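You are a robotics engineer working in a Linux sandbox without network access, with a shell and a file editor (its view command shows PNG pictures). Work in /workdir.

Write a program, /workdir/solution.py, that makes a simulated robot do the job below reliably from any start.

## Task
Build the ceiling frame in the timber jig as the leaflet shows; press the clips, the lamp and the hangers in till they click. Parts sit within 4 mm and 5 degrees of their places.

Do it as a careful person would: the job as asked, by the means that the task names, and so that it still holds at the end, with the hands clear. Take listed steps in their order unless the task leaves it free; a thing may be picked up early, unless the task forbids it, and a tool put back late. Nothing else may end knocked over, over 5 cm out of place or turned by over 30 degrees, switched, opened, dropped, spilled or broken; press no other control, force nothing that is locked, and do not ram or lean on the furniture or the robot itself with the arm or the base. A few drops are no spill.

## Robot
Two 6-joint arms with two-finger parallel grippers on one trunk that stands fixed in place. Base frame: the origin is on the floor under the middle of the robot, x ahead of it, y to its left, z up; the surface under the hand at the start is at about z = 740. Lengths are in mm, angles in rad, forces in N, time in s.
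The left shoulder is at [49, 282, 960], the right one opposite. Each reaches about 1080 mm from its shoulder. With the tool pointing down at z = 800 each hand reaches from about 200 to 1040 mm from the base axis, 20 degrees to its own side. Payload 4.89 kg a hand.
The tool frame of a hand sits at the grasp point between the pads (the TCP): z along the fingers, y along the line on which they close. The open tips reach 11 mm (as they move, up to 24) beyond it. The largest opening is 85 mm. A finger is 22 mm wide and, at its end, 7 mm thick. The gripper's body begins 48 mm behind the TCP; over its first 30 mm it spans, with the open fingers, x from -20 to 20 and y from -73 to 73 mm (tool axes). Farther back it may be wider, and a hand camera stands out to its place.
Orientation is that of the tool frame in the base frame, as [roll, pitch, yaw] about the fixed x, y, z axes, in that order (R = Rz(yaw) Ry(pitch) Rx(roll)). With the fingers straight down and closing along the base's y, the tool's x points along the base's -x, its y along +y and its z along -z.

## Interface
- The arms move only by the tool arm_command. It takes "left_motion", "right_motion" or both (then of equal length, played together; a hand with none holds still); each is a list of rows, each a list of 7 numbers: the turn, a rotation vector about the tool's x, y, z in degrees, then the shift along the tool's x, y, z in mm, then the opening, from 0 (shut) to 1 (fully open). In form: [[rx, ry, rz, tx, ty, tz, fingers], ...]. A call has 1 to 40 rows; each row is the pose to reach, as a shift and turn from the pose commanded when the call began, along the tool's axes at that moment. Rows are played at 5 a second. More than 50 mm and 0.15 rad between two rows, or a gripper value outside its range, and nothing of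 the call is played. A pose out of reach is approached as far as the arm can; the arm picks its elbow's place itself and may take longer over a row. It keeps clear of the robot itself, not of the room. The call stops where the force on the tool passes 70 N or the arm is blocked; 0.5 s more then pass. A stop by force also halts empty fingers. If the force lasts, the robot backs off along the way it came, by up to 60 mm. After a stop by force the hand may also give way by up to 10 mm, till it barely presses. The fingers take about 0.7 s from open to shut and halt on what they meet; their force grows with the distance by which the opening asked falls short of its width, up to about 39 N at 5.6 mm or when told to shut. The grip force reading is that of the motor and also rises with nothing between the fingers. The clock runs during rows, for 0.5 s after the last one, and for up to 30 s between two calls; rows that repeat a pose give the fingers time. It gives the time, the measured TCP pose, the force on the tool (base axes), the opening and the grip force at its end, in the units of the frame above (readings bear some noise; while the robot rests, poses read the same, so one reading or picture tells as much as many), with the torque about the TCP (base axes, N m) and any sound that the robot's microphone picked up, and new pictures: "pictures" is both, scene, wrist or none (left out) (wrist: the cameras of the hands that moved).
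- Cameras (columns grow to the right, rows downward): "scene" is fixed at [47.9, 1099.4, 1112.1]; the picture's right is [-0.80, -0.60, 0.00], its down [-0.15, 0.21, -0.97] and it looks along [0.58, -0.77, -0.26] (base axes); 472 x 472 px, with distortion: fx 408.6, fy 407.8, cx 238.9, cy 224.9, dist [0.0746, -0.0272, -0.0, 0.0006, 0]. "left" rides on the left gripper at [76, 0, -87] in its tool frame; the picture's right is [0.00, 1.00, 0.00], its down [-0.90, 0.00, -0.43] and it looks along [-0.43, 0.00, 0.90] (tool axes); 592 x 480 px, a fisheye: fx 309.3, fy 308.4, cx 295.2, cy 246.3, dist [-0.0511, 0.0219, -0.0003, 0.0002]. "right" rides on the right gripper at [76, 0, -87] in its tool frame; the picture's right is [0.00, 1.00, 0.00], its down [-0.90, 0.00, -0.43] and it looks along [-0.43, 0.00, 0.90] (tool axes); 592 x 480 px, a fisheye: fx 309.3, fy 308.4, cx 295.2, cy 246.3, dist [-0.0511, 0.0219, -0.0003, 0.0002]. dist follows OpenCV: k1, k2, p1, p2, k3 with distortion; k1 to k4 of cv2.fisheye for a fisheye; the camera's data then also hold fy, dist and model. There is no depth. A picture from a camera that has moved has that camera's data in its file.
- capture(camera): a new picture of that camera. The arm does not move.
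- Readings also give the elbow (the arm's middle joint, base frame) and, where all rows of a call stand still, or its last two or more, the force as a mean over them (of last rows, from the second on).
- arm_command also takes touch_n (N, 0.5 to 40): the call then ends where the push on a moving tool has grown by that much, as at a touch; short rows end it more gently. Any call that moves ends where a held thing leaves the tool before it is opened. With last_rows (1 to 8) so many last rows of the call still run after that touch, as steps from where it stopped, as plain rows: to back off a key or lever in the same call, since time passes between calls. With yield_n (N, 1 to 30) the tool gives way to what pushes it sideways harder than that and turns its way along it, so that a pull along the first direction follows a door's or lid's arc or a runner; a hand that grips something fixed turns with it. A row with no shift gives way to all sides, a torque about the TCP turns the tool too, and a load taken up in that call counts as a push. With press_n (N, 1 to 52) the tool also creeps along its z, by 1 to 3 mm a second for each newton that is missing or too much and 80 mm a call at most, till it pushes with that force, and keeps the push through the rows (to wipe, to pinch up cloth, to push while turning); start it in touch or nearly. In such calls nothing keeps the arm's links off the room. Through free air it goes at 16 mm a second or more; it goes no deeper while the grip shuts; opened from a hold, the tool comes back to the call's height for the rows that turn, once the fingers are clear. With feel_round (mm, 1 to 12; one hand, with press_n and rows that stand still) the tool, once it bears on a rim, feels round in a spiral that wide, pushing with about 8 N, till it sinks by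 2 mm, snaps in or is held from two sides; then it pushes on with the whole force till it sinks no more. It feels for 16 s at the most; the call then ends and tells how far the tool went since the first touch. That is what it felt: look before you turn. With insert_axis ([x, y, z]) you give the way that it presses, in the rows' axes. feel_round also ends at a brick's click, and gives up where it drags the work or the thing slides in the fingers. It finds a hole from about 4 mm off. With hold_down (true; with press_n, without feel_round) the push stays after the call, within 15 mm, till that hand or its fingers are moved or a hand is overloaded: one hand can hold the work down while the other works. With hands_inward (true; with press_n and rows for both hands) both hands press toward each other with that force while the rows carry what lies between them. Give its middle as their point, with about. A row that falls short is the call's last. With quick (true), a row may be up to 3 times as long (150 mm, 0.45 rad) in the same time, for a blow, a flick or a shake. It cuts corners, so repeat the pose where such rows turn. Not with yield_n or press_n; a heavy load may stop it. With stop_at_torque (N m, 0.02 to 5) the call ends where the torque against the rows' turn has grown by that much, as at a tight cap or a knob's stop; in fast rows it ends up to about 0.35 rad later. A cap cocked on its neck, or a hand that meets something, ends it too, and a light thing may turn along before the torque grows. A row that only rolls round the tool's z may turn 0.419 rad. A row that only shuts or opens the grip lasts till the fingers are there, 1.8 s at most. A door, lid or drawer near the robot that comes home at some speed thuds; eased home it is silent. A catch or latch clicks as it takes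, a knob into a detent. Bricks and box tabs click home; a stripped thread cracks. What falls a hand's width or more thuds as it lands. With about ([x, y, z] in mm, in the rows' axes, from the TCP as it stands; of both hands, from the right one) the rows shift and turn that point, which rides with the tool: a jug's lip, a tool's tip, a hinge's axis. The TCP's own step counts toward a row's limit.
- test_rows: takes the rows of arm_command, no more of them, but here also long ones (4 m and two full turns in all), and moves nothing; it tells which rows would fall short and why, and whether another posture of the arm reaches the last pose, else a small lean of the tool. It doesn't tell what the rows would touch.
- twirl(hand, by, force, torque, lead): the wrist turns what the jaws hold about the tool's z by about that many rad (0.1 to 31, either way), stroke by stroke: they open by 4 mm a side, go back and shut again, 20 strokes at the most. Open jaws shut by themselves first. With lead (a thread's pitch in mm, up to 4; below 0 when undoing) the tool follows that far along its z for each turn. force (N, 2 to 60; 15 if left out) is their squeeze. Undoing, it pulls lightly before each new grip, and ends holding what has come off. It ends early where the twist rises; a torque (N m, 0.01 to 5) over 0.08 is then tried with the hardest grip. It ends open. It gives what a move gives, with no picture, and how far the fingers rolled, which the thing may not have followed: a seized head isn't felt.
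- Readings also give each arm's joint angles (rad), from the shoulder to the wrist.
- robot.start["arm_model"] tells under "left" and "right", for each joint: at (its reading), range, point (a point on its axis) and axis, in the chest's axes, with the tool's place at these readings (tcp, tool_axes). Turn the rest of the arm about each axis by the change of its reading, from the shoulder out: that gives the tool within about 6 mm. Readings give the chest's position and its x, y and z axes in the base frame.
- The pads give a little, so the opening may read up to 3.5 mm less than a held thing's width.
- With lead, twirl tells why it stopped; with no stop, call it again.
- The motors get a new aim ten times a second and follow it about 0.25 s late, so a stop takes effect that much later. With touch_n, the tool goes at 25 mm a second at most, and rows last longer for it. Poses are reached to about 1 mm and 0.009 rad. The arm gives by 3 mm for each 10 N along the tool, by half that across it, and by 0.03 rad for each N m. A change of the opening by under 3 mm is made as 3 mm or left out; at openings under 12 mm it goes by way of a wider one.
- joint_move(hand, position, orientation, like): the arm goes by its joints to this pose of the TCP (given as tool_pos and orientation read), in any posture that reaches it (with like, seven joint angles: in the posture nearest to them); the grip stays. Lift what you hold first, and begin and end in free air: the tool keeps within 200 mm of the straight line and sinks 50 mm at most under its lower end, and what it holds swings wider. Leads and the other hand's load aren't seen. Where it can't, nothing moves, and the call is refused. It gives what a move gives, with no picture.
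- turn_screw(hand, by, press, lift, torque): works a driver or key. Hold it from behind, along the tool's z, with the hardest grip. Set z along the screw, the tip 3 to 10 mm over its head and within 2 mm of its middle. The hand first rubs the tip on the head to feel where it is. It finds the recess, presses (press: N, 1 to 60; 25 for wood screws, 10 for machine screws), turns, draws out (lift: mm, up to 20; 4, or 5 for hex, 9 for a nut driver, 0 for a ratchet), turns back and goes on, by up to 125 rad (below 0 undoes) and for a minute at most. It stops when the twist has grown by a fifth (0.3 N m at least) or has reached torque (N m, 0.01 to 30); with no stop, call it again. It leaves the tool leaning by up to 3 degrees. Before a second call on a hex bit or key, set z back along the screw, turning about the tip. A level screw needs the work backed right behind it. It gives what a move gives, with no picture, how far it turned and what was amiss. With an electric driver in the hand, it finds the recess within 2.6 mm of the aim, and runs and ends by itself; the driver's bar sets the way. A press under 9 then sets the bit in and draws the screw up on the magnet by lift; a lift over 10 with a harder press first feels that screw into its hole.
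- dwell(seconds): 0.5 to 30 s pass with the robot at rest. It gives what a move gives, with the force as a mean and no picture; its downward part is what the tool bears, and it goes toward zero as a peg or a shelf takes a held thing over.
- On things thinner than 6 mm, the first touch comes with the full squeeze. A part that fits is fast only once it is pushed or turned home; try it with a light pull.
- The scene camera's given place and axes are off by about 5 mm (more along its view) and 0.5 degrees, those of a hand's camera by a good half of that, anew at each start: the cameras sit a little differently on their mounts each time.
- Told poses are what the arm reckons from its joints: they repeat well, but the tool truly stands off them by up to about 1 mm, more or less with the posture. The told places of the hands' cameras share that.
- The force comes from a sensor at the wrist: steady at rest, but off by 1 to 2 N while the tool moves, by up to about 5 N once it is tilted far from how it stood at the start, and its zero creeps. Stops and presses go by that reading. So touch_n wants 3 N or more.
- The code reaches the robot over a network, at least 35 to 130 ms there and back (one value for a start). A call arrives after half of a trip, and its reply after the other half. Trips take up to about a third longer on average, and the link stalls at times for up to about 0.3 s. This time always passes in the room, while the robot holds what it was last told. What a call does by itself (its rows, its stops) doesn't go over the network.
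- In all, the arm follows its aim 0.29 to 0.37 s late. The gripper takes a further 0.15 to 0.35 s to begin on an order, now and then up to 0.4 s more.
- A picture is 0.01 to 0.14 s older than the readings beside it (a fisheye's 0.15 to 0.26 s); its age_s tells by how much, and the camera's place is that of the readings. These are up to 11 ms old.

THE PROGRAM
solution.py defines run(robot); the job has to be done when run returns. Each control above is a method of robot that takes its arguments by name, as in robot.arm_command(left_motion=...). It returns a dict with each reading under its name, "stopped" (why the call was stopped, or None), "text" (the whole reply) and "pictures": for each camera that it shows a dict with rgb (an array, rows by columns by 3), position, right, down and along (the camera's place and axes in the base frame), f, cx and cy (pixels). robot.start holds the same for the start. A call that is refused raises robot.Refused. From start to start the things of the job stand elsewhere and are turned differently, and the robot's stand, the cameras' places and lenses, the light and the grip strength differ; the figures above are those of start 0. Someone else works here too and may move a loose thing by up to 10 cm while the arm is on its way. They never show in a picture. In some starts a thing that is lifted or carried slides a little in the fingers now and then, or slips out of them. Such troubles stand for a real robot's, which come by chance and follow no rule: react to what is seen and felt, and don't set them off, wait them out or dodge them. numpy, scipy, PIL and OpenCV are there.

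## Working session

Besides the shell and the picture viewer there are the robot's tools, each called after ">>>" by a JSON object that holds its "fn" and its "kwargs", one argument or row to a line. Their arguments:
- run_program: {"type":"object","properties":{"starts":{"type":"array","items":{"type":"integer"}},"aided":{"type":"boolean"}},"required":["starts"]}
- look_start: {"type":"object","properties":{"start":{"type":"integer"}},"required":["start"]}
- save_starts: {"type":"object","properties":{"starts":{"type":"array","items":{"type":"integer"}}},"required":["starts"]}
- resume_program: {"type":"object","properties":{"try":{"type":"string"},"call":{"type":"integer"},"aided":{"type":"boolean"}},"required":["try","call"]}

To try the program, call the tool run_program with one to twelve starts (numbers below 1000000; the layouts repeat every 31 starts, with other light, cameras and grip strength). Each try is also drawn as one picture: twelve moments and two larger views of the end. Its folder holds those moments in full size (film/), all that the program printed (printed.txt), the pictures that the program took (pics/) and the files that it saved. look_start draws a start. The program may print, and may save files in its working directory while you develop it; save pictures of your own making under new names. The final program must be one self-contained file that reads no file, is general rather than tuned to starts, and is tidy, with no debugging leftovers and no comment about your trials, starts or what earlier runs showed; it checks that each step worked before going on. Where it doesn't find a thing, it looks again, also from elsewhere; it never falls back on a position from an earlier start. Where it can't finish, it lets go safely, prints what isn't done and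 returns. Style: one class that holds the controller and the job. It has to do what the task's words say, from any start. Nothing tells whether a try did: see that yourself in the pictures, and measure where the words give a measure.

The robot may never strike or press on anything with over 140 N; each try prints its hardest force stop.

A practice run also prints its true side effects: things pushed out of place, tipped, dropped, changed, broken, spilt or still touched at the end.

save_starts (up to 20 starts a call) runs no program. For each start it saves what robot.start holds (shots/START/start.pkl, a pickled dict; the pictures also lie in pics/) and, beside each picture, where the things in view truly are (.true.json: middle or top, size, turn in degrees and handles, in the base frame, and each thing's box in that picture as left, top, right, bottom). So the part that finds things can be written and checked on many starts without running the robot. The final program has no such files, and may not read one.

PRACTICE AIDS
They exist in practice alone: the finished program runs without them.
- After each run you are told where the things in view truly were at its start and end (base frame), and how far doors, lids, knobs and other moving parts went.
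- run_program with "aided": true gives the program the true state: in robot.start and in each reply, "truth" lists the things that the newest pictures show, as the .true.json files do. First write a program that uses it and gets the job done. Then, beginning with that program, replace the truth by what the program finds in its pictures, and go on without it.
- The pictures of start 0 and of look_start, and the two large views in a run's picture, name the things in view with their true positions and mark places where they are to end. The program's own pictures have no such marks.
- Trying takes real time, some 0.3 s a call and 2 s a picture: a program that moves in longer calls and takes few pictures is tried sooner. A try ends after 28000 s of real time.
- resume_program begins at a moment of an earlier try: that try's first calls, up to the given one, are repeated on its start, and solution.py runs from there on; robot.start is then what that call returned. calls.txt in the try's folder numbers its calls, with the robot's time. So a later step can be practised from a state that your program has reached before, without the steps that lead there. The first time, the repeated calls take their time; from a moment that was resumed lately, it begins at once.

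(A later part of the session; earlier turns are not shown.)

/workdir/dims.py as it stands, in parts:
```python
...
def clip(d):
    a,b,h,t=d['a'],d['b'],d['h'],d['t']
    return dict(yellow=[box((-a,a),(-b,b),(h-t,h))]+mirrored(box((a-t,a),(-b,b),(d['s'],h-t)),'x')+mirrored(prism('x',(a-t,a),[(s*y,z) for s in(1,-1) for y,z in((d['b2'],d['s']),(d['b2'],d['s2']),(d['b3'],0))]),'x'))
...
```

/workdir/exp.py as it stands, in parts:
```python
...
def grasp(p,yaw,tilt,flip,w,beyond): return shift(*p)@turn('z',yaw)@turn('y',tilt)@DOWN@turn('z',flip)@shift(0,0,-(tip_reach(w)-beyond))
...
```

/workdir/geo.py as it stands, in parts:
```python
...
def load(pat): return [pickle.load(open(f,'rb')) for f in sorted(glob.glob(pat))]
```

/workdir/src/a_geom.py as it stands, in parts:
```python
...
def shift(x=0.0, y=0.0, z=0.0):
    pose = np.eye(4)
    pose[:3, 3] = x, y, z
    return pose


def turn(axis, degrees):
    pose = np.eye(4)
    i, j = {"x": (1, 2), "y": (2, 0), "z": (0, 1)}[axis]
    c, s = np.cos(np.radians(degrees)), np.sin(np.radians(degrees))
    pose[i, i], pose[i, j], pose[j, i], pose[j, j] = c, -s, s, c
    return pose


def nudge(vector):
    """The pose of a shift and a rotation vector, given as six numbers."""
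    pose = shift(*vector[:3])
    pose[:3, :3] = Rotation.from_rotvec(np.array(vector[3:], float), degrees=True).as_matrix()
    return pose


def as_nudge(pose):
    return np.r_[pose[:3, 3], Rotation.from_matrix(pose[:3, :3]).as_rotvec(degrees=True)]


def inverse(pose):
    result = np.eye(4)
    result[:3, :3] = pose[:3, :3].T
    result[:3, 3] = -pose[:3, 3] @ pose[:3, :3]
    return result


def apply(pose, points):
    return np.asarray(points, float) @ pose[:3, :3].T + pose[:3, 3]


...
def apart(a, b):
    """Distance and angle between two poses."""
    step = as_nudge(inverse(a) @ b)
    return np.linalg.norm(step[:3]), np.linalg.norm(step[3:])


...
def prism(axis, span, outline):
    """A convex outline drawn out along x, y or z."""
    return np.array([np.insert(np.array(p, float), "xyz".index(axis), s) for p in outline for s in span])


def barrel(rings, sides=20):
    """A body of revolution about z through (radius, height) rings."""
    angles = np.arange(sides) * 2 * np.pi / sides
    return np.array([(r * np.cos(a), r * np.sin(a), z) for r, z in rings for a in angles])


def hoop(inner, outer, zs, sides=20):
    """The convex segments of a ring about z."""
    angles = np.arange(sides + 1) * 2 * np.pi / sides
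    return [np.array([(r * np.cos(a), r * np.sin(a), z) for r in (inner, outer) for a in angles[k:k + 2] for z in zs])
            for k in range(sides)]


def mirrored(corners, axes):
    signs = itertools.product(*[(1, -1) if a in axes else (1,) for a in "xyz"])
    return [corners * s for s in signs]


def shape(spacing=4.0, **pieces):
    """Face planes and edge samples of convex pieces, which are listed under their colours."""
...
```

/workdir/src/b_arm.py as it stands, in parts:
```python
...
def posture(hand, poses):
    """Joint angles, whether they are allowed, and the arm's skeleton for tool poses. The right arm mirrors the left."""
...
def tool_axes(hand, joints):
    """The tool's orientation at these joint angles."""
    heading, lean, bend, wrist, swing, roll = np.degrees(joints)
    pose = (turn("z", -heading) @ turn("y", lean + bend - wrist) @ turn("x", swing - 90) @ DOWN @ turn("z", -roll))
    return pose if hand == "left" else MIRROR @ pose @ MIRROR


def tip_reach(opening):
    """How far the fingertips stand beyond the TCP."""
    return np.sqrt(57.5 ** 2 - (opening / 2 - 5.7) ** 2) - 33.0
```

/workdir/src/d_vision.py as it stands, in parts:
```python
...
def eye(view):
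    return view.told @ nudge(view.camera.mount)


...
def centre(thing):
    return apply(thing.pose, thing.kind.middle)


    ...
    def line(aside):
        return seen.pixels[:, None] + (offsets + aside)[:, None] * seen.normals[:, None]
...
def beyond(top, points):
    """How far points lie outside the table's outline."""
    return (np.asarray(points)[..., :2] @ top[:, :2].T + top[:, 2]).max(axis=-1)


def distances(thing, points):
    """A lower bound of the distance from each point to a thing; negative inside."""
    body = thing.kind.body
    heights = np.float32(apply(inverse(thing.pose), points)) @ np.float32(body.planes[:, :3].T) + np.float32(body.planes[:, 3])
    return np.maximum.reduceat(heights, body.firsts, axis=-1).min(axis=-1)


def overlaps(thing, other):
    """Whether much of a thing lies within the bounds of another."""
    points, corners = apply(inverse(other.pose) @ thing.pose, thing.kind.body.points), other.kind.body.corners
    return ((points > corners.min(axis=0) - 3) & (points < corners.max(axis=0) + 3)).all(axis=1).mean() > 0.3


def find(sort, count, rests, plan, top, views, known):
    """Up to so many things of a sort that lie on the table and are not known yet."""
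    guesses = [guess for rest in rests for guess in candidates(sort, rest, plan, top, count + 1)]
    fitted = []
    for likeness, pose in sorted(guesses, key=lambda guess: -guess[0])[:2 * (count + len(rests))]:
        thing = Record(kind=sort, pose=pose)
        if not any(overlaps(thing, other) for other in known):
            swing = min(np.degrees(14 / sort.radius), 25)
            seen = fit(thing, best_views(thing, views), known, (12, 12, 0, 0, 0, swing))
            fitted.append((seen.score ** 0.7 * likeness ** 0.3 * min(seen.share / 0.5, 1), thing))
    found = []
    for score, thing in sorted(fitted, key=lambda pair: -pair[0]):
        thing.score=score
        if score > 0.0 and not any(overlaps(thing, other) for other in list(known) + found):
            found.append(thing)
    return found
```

View /workdir/v/a.png

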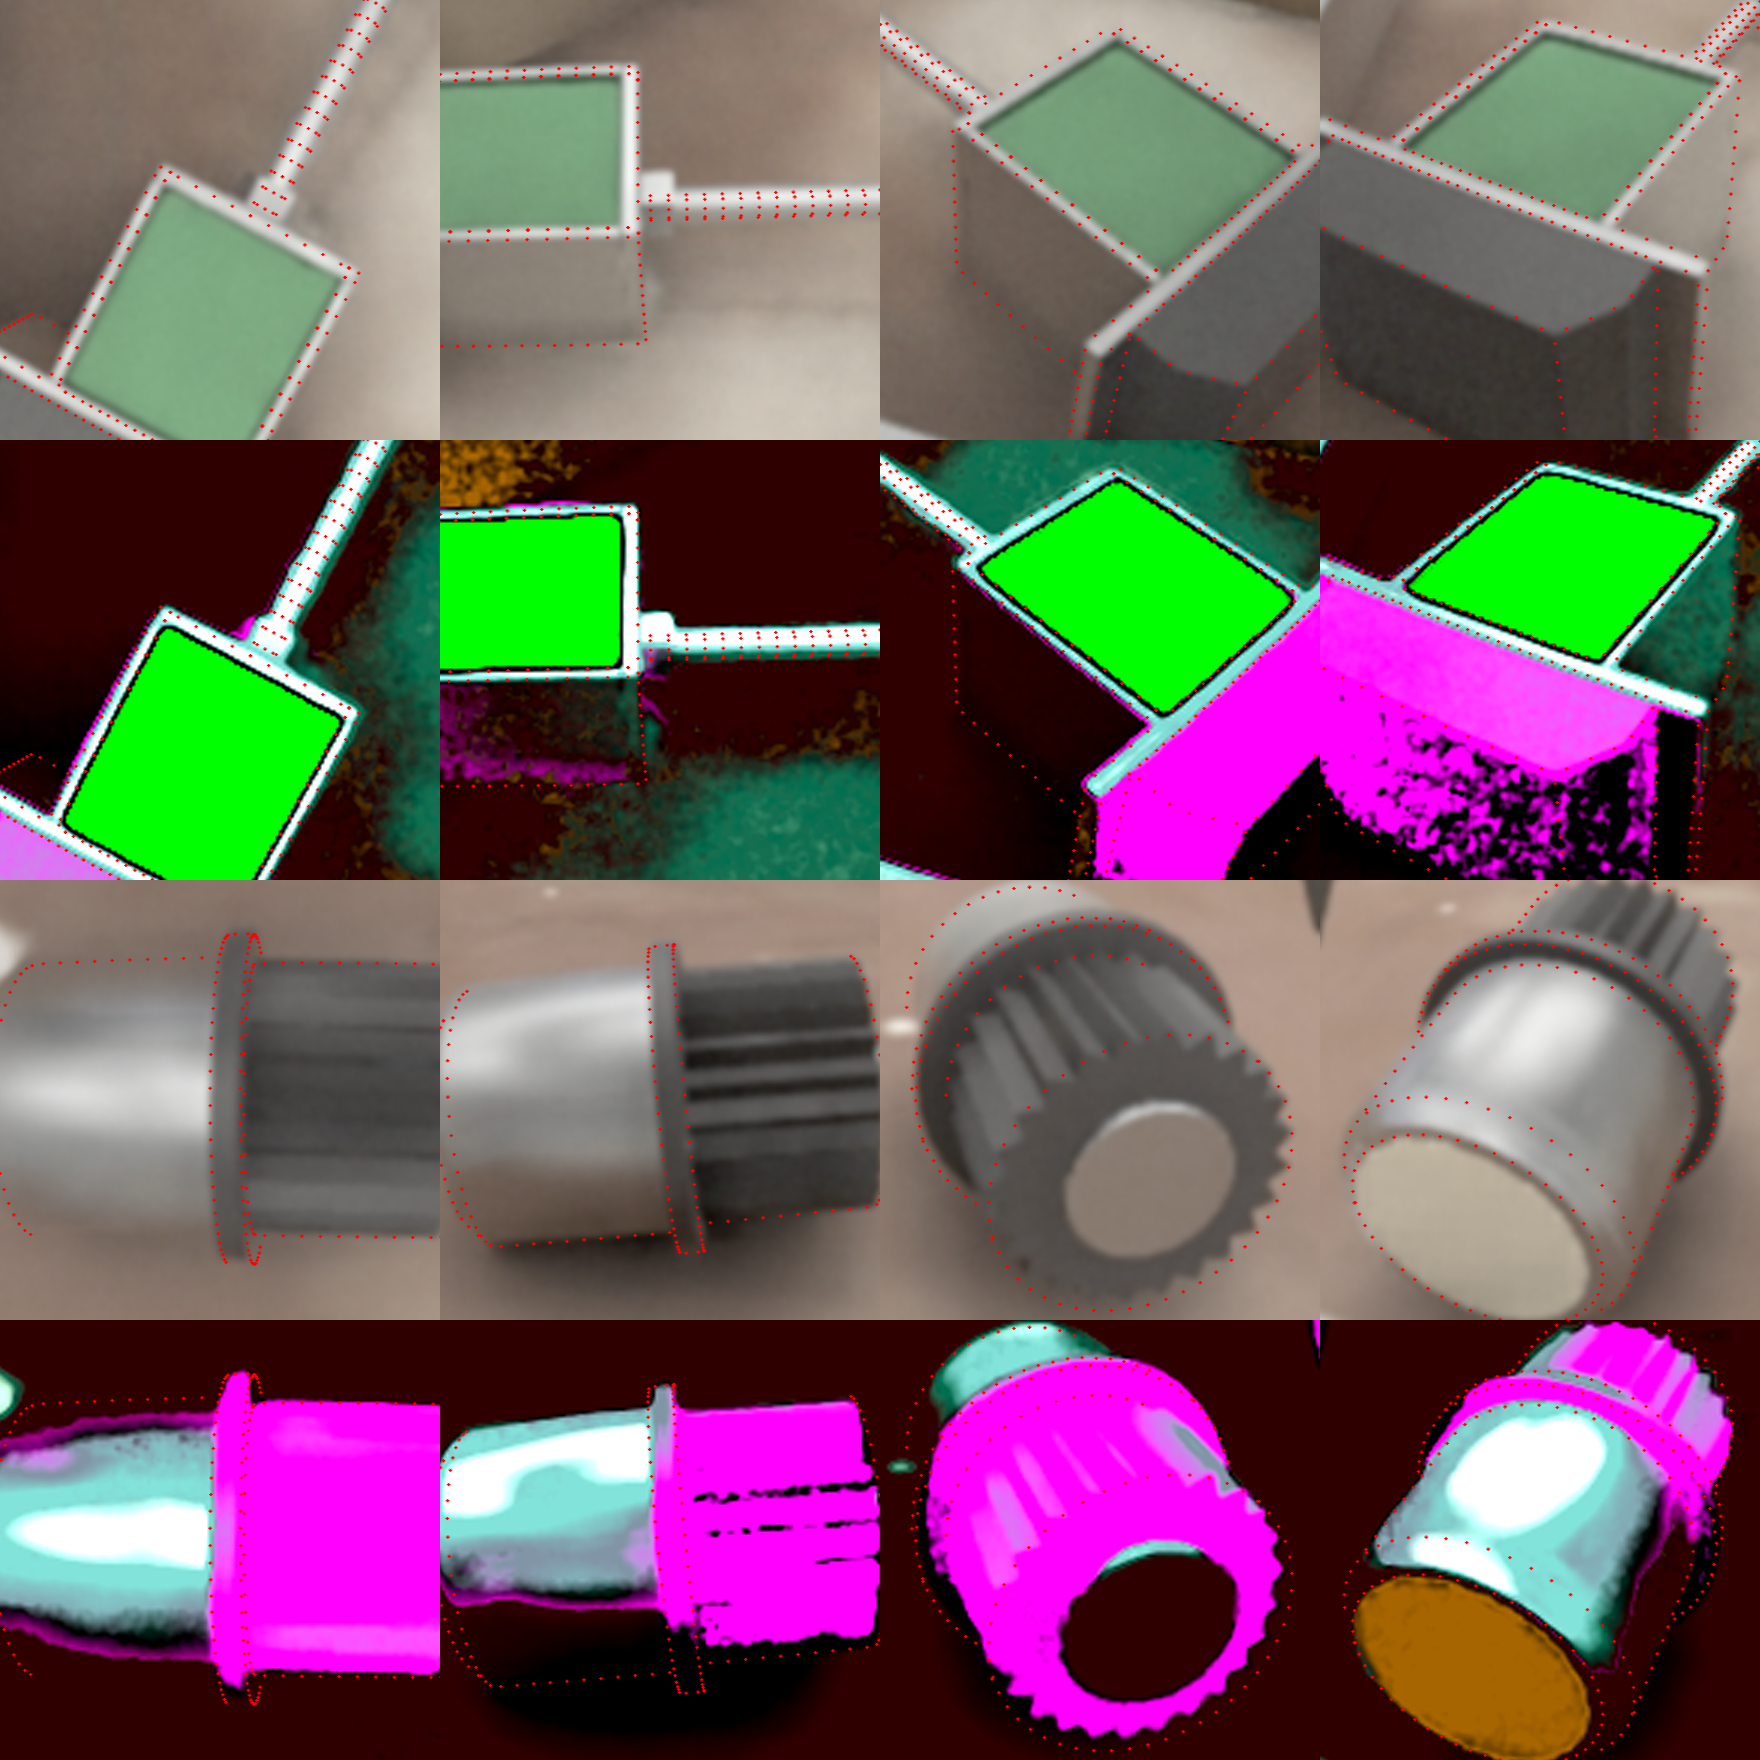

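```bash
cd /workdir; cat > src/c_parts.py <<'E'


# ---------------------------------------------------------------- the gripper and the things of the job

TABLE = 740.0
BITE = 9.0  # a grasp's point lies this far behind the fingertips
AS_BUILT, UPSIDE_DOWN, ON_SIDE, ON_END = np.eye(4), turn("x", 180), turn("x", 90), turn("y", 90)


def gripper_pieces(opening):
    half, tip = opening / 2, tip_reach(opening)
    finger = [box((-11, 11), (half, half + 7.5), (tip - 37.5, tip)),
              prism("x", (-13.5, 13.5), [(half + 7, tip - 12), (half + 11, tip - 14), (half + 31, tip - 49),
                                         (half + 28, tip - 57), (half + 2, tip - 50), (half + 2, tip - 38)]),
              prism("x", (-19.5, 19.5), [(half + 1, tip - 42), (half + 9, tip - 38), (half + 14, tip - 46),
                                         (20, -83), (6, -77)]),
              prism("x", (-19.5, 19.5), [(half + 32, tip - 51), (half + 17, tip - 51), (25, -95), (71, -95)])]
    return [piece for part in finger for piece in mirrored(part, "y")] + [box((-20, 20), (-30, 30), (-130, -52))]


@functools.cache
def hand_balls(opening):
    """Centres and radii of balls that cover the hand with its camera."""
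    pieces = gripper_pieces(opening)
    points = np.vstack([shape(7, black=pieces[:4]).points, shape(16, black=pieces[4:]).points, *pieces])
    points = np.vstack([points, np.unique((points * (0, 1, 1)).round(1), axis=0)])
    wrist = [(0, 0, z, 43) for z in range(-112, -243, -26)]
    return np.vstack([np.c_[points, np.zeros(len(points))], wrist, [(-48, 0, -110, 26), (48, 0, -115, 24)],
                      [(82, y, -99, 23) for y in (-12, 12)]])


def distances(sort, points):
    """A lower bound of the distance from points in its frame to the bulk of a thing; negative inside."""
    planes = np.float32(sort.bulk.planes)
    heights = np.float32(points) @ planes[:, :3].T + planes[:, 3]
    return np.maximum.reduceat(heights, sort.bulk.firsts, axis=-1).min(axis=-1)


def kind(name, body, bulk, rests, count=1, yaws=(0, 360), berth=0.0, twins=2):
    """A sort of thing. Its rests are the ways in which it can lie on the table, the usual one first."""
    middle = (body.corners.min(axis=0) + body.corners.max(axis=0)) / 2
    rests = [rest @ shift(*-middle) for rest in rests]
    return Record(name=name, body=body, bulk=shape(10, black=bulk), middle=middle, count=count, berth=berth, grasps=[],
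                  rests=[shift(z=TABLE - apply(rest, body.corners)[:, 2].min()) @ rest for rest in rests],
                  twins=np.array([turn("z", 360 * k / twins) for k in range(twins)]), yaws=np.arange(*yaws, 7.5),
                  radius=np.linalg.norm(body.corners - middle, axis=1).max())


def add_grasps(sort, width, headings, points, cost=0.0):
    """Grasps at these points that close along y turned by each heading, from all round that line."""
    hand = hand_balls(round(width + 2))
    for point, heading, tilt in itertools.product(points, headings, range(0, 360, 15)):
        pose = (shift(*point[:3]) @ turn("z", heading) @ turn("y", tilt) @ DOWN @ shift(z=BITE - tip_reach(width)))
        if (distances(sort, apply(pose, hand[:, :3])) - hand[:, 3]).min() > 0.4:
            sort.grasps.append(Record(pose=pose, width=width, cost=cost + point[3]))


def jig_kind():
    wood = [box((-136.2, 136.2), (-156.2, 156.2), (0, 12.3))]
    for across, along, middle, end, top in (("x", "y", 70, 141, 26), ("y", "x", 75, 121, 52.6)):
        def wall(face, back):
            return [(face, 12.3), (face, top - 6), (face + np.sign(back - face) * 3, top), (back, top), (back, 12.3)]
        wood += mirrored(prism(across, (middle - 41, middle + 41), wall(end, end + 12)), "xy")
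        for side in (1, -1):
            wood += mirrored(prism(along, (end - 17, end), wall(middle + side * 31, middle + side * 41)), "xy")
    return kind("jig", shape(5, wood=wood), wood, [AS_BUILT], yaws=(-90, 90))


def leaflet_kind():
    body = shape(12, paper=[prism("x", (-210, 210), [(-96, 0), (-93, 0), (30, 264), (27, 265)])],
                 unseen=[box((-210, 210), (-93, 96), (0, 2)), prism("x", (-120, 120), [(-91, 2), (96, 2), (30, 260)])])
    return kind("leaflet", body, [body.corners], [AS_BUILT], yaws=(-135, -44), berth=8.0)


def channel_kind(name, half, paint):
    def length(*xs):
        return ([box(xs, (-30, 30), (0, 0.8))] + mirrored(box(xs, (29.2, 30), (0.8, 26.2)), "y")
                + mirrored(box(xs, (24.2, 30), (26.2, 27)), "y"))
    ends = length(-half, paint - half) + length(half - paint, half) if paint else []
    sort = kind(name, shape(4.5, steel=length(paint - half, half - paint), blue=ends),
                [box((-half, half), (-30, 30), (0, 27))], [AS_BUILT, UPSIDE_DOWN, ON_SIDE], 2)
    add_grasps(sort, 60, (0, 180), [(x, 0, z, (x / 35) ** 2 + (z - 14) / 8) for x in (-60, -35, -15, 0, 15, 35, 60)
                                    for z in (14, 18)])
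    return sort


def clip_kind():
    leg = prism("x", (31.9, 32.7), [(side * y, z) for side in (1, -1) for y, z in ((23, 11.2), (23, 5.5), (18.3, 0))])
    body = shape(3, yellow=[box((-32.7, 32.7), (-26.8, 26.8), (38.9, 39.7))] + mirrored(leg, "x")
                 + mirrored(box((31.9, 32.7), (-26.8, 26.8), (11.2, 38.9)), "x"))
    sort = kind("cross clip", body, [box((-33.2, 33.2), (-27, 27), (0, 40.5))], [AS_BUILT, UPSIDE_DOWN, ON_SIDE, ON_END], 4)
    add_grasps(sort, 66.4, (90, 270), [(0, 0, 27, 0), (0, 0, 31, 0.4), (0, 15, 27, 2.5), (0, -15, 27, 2.5)])
    return sort


def bracket_kind():
    body = shape(3, white=[box((-40, 40), (-50, 50), (10, 11.5))] + hoop(23.4, 27.6, (11.5, 26), 24)
                 + mirrored(box((-36, 36), (47.5, 49.5), (0, 10)), "y"))
    sort = kind("lamp bracket", body, [box((-40, 40), (-50, 50), (0, 12)), barrel([(27.6, 12), (27.6, 26)], 12)],
                [AS_BUILT, UPSIDE_DOWN])
    add_grasps(sort, 55.4, range(0, 360, 15), [(0, 0, 23.5, 0), (0, 0, 27.5, 1)])
    return sort


def lamp_kind():
    can, flange, fins = [(19.2, 0), (22.6, 3.5), (22.6, 35.5)], [(26.3, 35.5), (26.3, 39.5)], [(21.6, 39.5), (21.6, 69)]
    sort = kind("spot lamp", shape(3, steel=[barrel(can, 24)], black=[barrel(flange, 24), barrel(fins, 24)]),
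                [barrel(rings, 12) for rings in (can[::2], flange, fins)],
                [turn("y", 83), turn("y", 99), AS_BUILT, UPSIDE_DOWN], twins=24)
    add_grasps(sort, 44, range(0, 360, 30), [(0, 0, 56, 0)])
    return sort


def hanger_kind():
    foot = prism("x", (-16, 16), [(side * y, z) for side in (1, -1) for y, z in ((19.2, 0), (23.3, 7), (23.3, 14))])
    plate = box((-16, 16), (-28, 28), (14, 16.5))
    cage = mirrored(box((-16, 16), (14.6, 16.2), (16.5, 50.8)), "y") + [box((-16, 16), (-16.2, 16.2), (50.8, 52.8))]
    ring = apply(shift(z=110.7) @ turn("x", 90), barrel([(9.5, -1), (9.5, 1)], 14))
    body = shape(3, black=[foot], green=[box((-16, 16), (-14.6, 14.6), (16.5, 50.8))],
                 steel=[plate, barrel([(2, 52.8), (2, 101.5)], 14), ring] + cage)
    bulk = [np.vstack([foot, plate]), box((-16, 16), (-16.2, 16.2), (16.5, 53)), box((-4, 4), (-4, 4), (53, 102)),
            box((-10, 10), (-4, 4), (101, 121))]
    sort = kind("ceiling hanger", body, bulk, [ON_END, AS_BUILT, turn("x", 104), turn("x", 72)], 2)
    add_grasps(sort, 32.4, (0, 180), [(0, 0, 35, 0), (4, 0, 35, 0.2), (-4, 0, 35, 0.2), (4, 0, 42, 1), (-4, 0, 42, 1)])
    return sort


JIG, LEAFLET, CLIP, BRACKET, LAMP, HANGER = jig_kind(), leaflet_kind(), clip_kind(), bracket_kind(), lamp_kind(), hanger_kind()
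LONG, BLUE = channel_kind("long channel", 140, 0), channel_kind("blue-ended channel", 120, 20)
ACROSS = turn("z", 90)

# The leaflet's steps: each part with its places in the jig, how far it enters, and whether it clicks.
STEPS = [Record(kind=LONG, places=[shift(x, 0, 12.3) @ ACROSS for x in (70, -70)], entry=14, clicks=False),
         Record(kind=BLUE, places=[shift(0, y, 39.3) for y in (75, -75)], entry=14, clicks=False),
         Record(kind=CLIP, places=[shift(x, y, 27.5) @ ACROSS for x in (70, -70) for y in (75, -75)], entry=39, clicks=True),
         Record(kind=BRACKET, places=[shift(z=29.3) @ ACROSS], entry=39, clicks=False),
         Record(kind=LAMP, places=[shift(z=19.8)], entry=36, clicks=True),
         Record(kind=HANGER, places=[shift(0, y, 52.3) for y in (75, -75)], entry=16, clicks=True)]
E
python - <<'E'
s=open('/workdir/src/d_vision.py').read()
i=s.index('def distances(thing');j=s.index('def overlaps(')
s=s[:i]+s[j:]
s=s.replace('''    found = []
    for score, thing in sorted(fitted, key=lambda pair: -pair[0]):
        thing.score=score
        if score > 0.0 and not any(overlaps(thing, other) for other in list(known) + found):
            found.append(thing)
    return found''','''    found = []
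    for thing in sorted(fitted, key=lambda thing: -thing.score):
        if thing.score > 0.33 and not any(overlaps(thing, other) for other in known + found):
            found.append(thing)
    return found[:count]''')
s=s.replace('''            fitted.append((seen.score ** 0.7 * likeness ** 0.3 * min(seen.share / 0.5, 1), thing))''','''            thing.score = seen.score ** 0.7 * likeness ** 0.3 * min(seen.share / 0.5, 1)
            fitted.append(thing)''')
s=s.replace("thing = Record(kind=sort, pose=pose)","thing = Record(kind=sort, pose=pose, place=None)")
open('/workdir/src/d_vision.py','w').write(s)
E
cat > src/e_plan.py <<'E'


# ---------------------------------------------------------------- planning

HOVER = 55.0  # the hand looks at a part from this far above its grasp


def raised(poses, height):
    return shift(z=height) @ poses


def clearance(hand, poses, balls, things):
    """For each tool pose, the least gap between the balls or the arm and any thing; -1 if out of reach or in the table."""
    poses = np.reshape(poses, (-1, 4, 4))
    _, allowed, skeleton = posture(hand, poses)
    points = np.concatenate([balls[:, :3] @ poses[:, :3, :3].transpose(0, 2, 1) + poses[:, None, :3, 3], skeleton], axis=1)
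    radii = np.broadcast_to(np.r_[balls[:, 3], np.full(skeleton.shape[1], 60.0)], points.shape[:2])
    allowed &= ((points[..., 2] - radii).min(axis=1) > TABLE + 3) & (np.linalg.norm(skeleton[:, :5, :2], axis=2) > 260).all(axis=1)
    gaps = np.full(points.shape[:2], 30.0)
    for thing in things:
        local, corners = apply(inverse(thing.pose), points), thing.kind.bulk.corners
        reach = radii + thing.kind.berth
        near = np.maximum(corners.min(axis=0) - local, local - corners.max(axis=0)).max(axis=2) < reach + 30
        if near.any():
            gaps[near] = np.minimum(gaps[near], distances(thing.kind, local[near]) - reach[near])
    return np.where(allowed, gaps.min(axis=1), -1.0)


def between(hand, start, end, stride):
    """Poses from start to end on a straight line, turning the way that the arm's joints allow."""
    first, last = posture(hand, [start, end])[0]
    change = last - first
    swing = np.abs(change[[0, 4, 5]]).sum() + abs(change[1] + change[2] - change[3])
    by_joints = apart(start, end)[1] > 20 or abs(change[5]) > 2
    turning = swing if by_joints else np.radians(apart(start, end)[1])
    count = int(max(np.linalg.norm(end[:3, 3] - start[:3, 3]) / stride, turning / 0.13)) + 1
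    poses = []
    for share in np.arange(1, count + 1) / count:
        pose = tool_axes(hand, first + change * share) if by_joints else start @ nudge(as_nudge(inverse(start) @ end) * share)
        pose[:3, 3] = start[:3, 3] + (end[:3, 3] - start[:3, 3]) * share
        poses.append(pose)
    return poses


def halfway(hand, start, end, share, position):
    """A pose at this position that has made a share of the turn from start to end."""
    first, last = posture(hand, [start, end])[0]
    return shift(*position) @ tool_axes(hand, first + (last - first) * share)


def route(hand, start, end, balls, things, stride):
    """A free way between two poses: straight if possible, else over or round what is in the way. None if there is none."""
    a, b = start[:3, 3], end[:3, 3]
    ways = [[]] + [[raised(start, max(top - a[2], 0)), raised(end, max(top - b[2], 0))]
                   for top in max(a[2], b[2]) + np.array([0, 25, 50, 90, 140, 220])]
    chance = np.random.default_rng(0)
    home = SHOULDER * (1, 1 if hand == "left" else -1, 1) + (450, 0, 0)
    for _ in range(150):
        shares = np.sort(chance.choice([0, 0.5, 1], 2))
        spots = [spot + (home - spot) * chance.uniform(0, 0.7) * (1, chance.uniform(), 0) + chance.uniform(-1, 1, 3) * (30, 60, 0)
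                 + UP * chance.choice([0, 30, 60, 120, 200]) for spot in (a, b)]
        ways.append([halfway(hand, start, end, share, spot) for share, spot in zip(shares, spots)])

    def length(way):
        return np.linalg.norm(np.diff([pose[:3, 3] for pose in [start, *way, end]], axis=0) * (1, 1, 1.5), axis=1).sum()
    ends = clearance(hand, [start, end], balls, things).clip(0)
    for margin in (18.0, 6.0):
        for way in sorted(ways, key=length):
            stops = [start, *way, end]
            poses = np.array([pose for here, there in zip(stops, stops[1:]) if max(apart(here, there)) > 0.01
                              for pose in between(hand, here, there, stride)] or [end])
            if posture(hand, poses)[1].all():
                needed = np.min([gap - 1 + 0.15 * np.linalg.norm(poses[:, :3, 3] - spot, axis=1)
                                 for gap, spot in zip(ends, (a, b))], axis=0).clip(None, margin)
                if all((clearance(hand, poses[k::3], balls, things) >= needed[k::3]).all() for k in range(min(3, len(poses)))):
                    return list(poses)
    return None


def strain(hand, tools):
    """How awkward tool poses are for an arm: inf if out of reach, on the spot or hovering, or if the jaws are not level."""
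    flat = tools.reshape(-1, 4, 4)
    cost = np.where((np.abs(flat[:, 2, 1]) < 0.15) & (flat[:, 2, 2] < -0.2), 0.0, np.inf)
    usable = flat[cost == 0]
    extra = (np.degrees(np.arccos(-usable[:, 2, 2].clip(-1, 1))) / 40) ** 2
    for height in (0, HOVER + 15):
        joints = posture(hand, raised(usable, height))[0]
        slack = np.minimum(joints - JOINT_LOW, JOINT_HIGH - joints).min(axis=1)
        extra += np.where(slack > 0.08, 0.05 / slack.clip(0.08), np.inf)
    cost[cost == 0] = extra
    return cost.reshape(tools.shape[:-2])


def access(hand, tool, width, things, extras=(24, 14, 9)):
    """The cost of coming down to a grasp between other things, and the opening that leaves the most room."""
    poses = np.array([raised(tool, height) for height in (0, 12, 28, HOVER)])
    best = (np.inf, width + extras[-1])
    if clearance(hand, poses, hand_balls(round(width)), things).min() > 1:
        for extra in extras:
            opening = min(round(width + extra), FULL_OPENING)
            gap = min(clearance(hand, poses, hand_balls(opening), things).min(), (opening - width) * 0.75)
            if gap > 1:
                best = min(best, (12 / gap, opening))
            if gap > 8:
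                break
    return best


def cheapest(costs, check, limit=60):
    """The entry of a cost table that is least once the slow, further cost of check(index) is added."""
    best = (np.inf, None)
    for flat in np.argsort(costs, axis=None)[:limit]:
        index = np.unravel_index(flat, costs.shape)
        if costs[index] + 2.5 >= best[0]:
            break
        total = costs[index] + check(index)
        if total < best[0]:
            best = (total, index)
    return best


def transfer(part, start, ends, things, barred=()):
    """The best way to take a part from a pose to one of some poses with one grasp, or None."""
    grasps = part.kind.grasps
    holds = np.array([grasp.pose for grasp in grasps])
    others = [thing for thing in things if thing is not part]
    costs = np.array([strain(hand, start @ holds) + [grasp.cost for grasp in grasps] for hand in HANDS])
    for index in barred:
        costs[index] = np.inf
    usable = np.flatnonzero(np.isfinite(costs).any(axis=0))
    costs = costs[:, None, usable] + [strain(hand, ends[:, None] @ holds[usable]) for hand in HANDS]

    @functools.cache
    def pick(side, k):
        return access(HANDS[side], start @ holds[k], grasps[k].width, others)[0]

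    def check(index):
        side, end, k = index[0], index[1], usable[index[2]]
        if np.isinf(pick(side, k)):
            return np.inf
        return pick(side, k) + access(HANDS[side], ends[end] @ holds[k], grasps[k].width, others, (14, 9))[0]
    cost, index = cheapest(costs, check, 400)
    if index is None:
        return None
    key = (index[0], usable[index[2]])
    return Record(cost=cost, part=part, hand=HANDS[key[0]], grasp=grasps[key[1]], end=ends[index[1]], key=key)


def free_spots(part, things, top, count=8):
    """Open places on the table for setting a part down, the best for both arms first."""
    spots = np.array([(x, y, TABLE + 10) for x in range(350, 1000, 30) for y in range(-450, 700, 30)], float)
    gaps = np.min([distances(thing.kind, apply(inverse(thing.pose), spots)) for thing in things if thing is not part], axis=0)
    gaps = np.minimum(gaps, -beyond(top, spots)) - min(part.kind.radius, 65)
    reach = np.hypot(spots[:, 0] - SHOULDER[0], np.abs(spots[:, 1]) + SHOULDER[1])
    costs = np.where(gaps > 5, (reach - 700).clip(0) / 50 + (60 - gaps).clip(0) / 12, np.inf)
    chosen = []
    while len(chosen) < count and np.isfinite(costs.min()):
        chosen.append(spots[costs.argmin()])
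        costs[np.linalg.norm(spots - chosen[-1], axis=1) < 80] = np.inf
    return chosen


def rests_at(part, spot, things, top):
    """The poses in which a part can be set down at a spot."""
    sort = part.kind
    rests = sort.rests[:1] + [rest for rest in sort.rests[1:] if np.abs(rest[2, :3]).max() > 0.999]
    poses = []
    for rest, yaw in itertools.product(rests, range(0, 360, 30)):
        pose = shift(*spot[:2]) @ turn("z", yaw) @ rest
        points = apply(pose, sort.bulk.points)
        if beyond(top, points).max() < -15 and all(distances(thing.kind, apply(inverse(thing.pose), points)).min() > 12
                                                   for thing in things if thing is not part):
            poses.append(pose)
    return np.array(poses).reshape(-1, 4, 4)


def relay(part, seat, things, top, barred=()):
    """The first of two transfers that bring a part to its seat by way of a spot on the table, or None."""
    best = None
    holds = np.array([grasp.pose for grasp in part.kind.grasps])
    ends = seat @ part.kind.twins
    seating = [strain(hand, ends[:, None] @ holds).min(axis=0) for hand in HANDS]
    taking = [strain(hand, part.pose @ holds) for hand in HANDS]
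    for spot in free_spots(part, things, top):
        poses = rests_at(part, spot, things, top)
        there = np.array([strain(hand, poses[:, None] @ holds) for hand in HANDS])
        rough = sum((there + np.array(other)[:, None]).min(axis=(0, 2), initial=np.inf) for other in (taking, seating))
        for k in np.argsort(rough)[:min(5, np.isfinite(rough).sum())]:
            first = transfer(part, part.pose, poses[k:k + 1], things, barred)
            second = first and transfer(part, poses[k], ends, things)
            if second and (best is None or first.cost + second.cost < best.cost):
                first.cost += second.cost
                best = first
        if best and best.cost < 16:
            break
    return best
E
sed -i 's/\[a-d\]_/[a-e]_/' dv2.py
cat > t14.py <<'E'
from dv2 import *
KINDS={k.name:k for k in (JIG,LEAFLET,LONG,BLUE,CLIP,BRACKET,LAMP,HANGER)}
print({k.name:len(k.grasps) for k in KINDS.values()})
def tilt(T): return round(np.degrees(np.arccos(-T[2,2])))
for s in map(int,sys.argv[1:]):
    th=[Record(kind=KINDS[n],pose=p,place=None) for n,p in pickle.load(open(f'v/found{s}.pkl','rb'))];J=th[0].pose
    top=np.array([[-1,0,J[0,3]-216],[1,0,-J[0,3]-484],[0,1,-J[1,3]-650],[0,-1,J[1,3]-650]]);o=[];t0=time.time()
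    for st in STEPS:
        for pl in st.places:
            seat=J@pl;P=[t for t in th if t.kind is st.kind and t.place is None]
            pls=[p for p in (transfer(t,t.pose,seat@st.kind.twins,th) for t in P) if p];tag=''
            if not pls: pls=[p for p in (relay(t,seat,th,top) for t in P) if p];tag='R'
            if not pls: o.append(st.kind.name[:3]+':FAIL'+str(centre(P[0]).round()));P[0].pose=seat;P[0].place=pl;continue
            p=min(pls,key=lambda p:p.cost);o.append(f'{st.kind.name[:2]}:{tag}{p.hand[0]}{p.cost:.0f}/{tilt(p.part.pose@p.grasp.pose)},{tilt(p.end@p.grasp.pose)}');p.part.pose=seat;p.part.place=pl
    print(s,'%.0fs'%(time.time()-t0),*o)
E
export OMP_NUM_THREADS=1 OPENBLAS_NUM_THREADS=1; time python -c "import dv2"; python t14.py 0 2 5 8 23 24 > o1 & python t14.py 12 16 17 19 26 27 > o2; wait; cat o1 o2
```

```text
{'jig': 0, 'leaflet': 0, 'long channel': 334, 'blue-ended channel': 340, 'cross clip': 168, 'lamp bracket': 288, 'spot lamp': 180, 'ceiling hanger': 128}
0 3s lo:l2/0,0 lo:Rl8/0,0 bl:l2/0,0 bl:l2/0,0 cr:l2/0,0 cr:l2/0,0 cr:r2/0,0 cr:l3/0,0 la:r2/0,0 sp:r5/38,45 ce:l6/45,45 ce:r7/30,60
{'jig': 0, 'leaflet': 0, 'long channel': 334, 'blue-ended channel': 340, 'cross clip': 168, 'lamp bracket': 288, 'spot lamp': 180, 'ceiling hanger': 128}
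12 1s lo:l2/0,0 lo:l2/0,0 bl:l2/0,0 bl:r2/0,0 cr:l2/0,0 cr:r2/0,0 cr:r2/0,0 cr:r2/0,0 la:r2/0,0 sp:r5/38,45 ce:Rr7/0,0 ce:Rl8/15,15
16 1s lo:l2/0,0 lo:l2/0,0 bl:l2/0,0 bl:l3/0,0 cr:l2/0,0 cr:r3/15,15 cr:r3/15,15 cr:r2/0,0 la:r4/15,15 sp:r5/38,45 ce:Rl10/30,30 cei:FAIL[1038. -182.  756.]
real	0m1.268s
user	0m0.913s
sys	0m0.133s
/workdir/t14.py:4: RuntimeWarning: invalid value encountered in arccos
  def tilt(T): return round(np.degrees(np.arccos(-T[2,2])))
Traceback (most recent call last):
  File "/workdir/t14.py", line 14, in <module>
    p=min(pls,key=lambda p:p.cost);o.append(f'{st.kind.name[:2]}:{tag}{p.hand[0]}{p.cost:.0f}/{tilt(p.part.pose@p.grasp.pose)},{tilt(p.end@p.grasp.pose)}');p.part.pose=seat;p.part.place=pl
                                                                                               ~~~~^^^^^^^^^^^^^^^^^^^^^^^^^^
  File "/workdir/t14.py", line 4, in tilt
    def tilt(T): return round(np.degrees(np.arccos(-T[2,2])))
                        ~~~~~^^^^^^^^^^^^^^^^^^^^^^^^^^^^^^^^
ValueError: cannot convert float NaN to integer
/workdir/t14.py:4: RuntimeWarning: invalid value encountered in arccos
  def tilt(T): return round(np.degrees(np.arccos(-T[2,2])))
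Traceback (most recent call last):
  File "/workdir/t14.py", line 14, in <module>
    p=min(pls,key=lambda p:p.cost);o.append(f'{st.kind.name[:2]}:{tag}{p.hand[0]}{p.cost:.0f}/{tilt(p.part.pose@p.grasp.pose)},{tilt(p.end@p.grasp.pose)}');p.part.pose=seat;p.part.place=pl
                                                                                               ~~~~^^^^^^^^^^^^^^^^^^^^^^^^^^
  File "/workdir/t14.py", line 4, in tilt
    def tilt(T): return round(np.degrees(np.arccos(-T[2,2])))
                        ~~~~~^^^^^^^^^^^^^^^^^^^^^^^^^^^^^^^^
ValueError: cannot convert float NaN to integer
```

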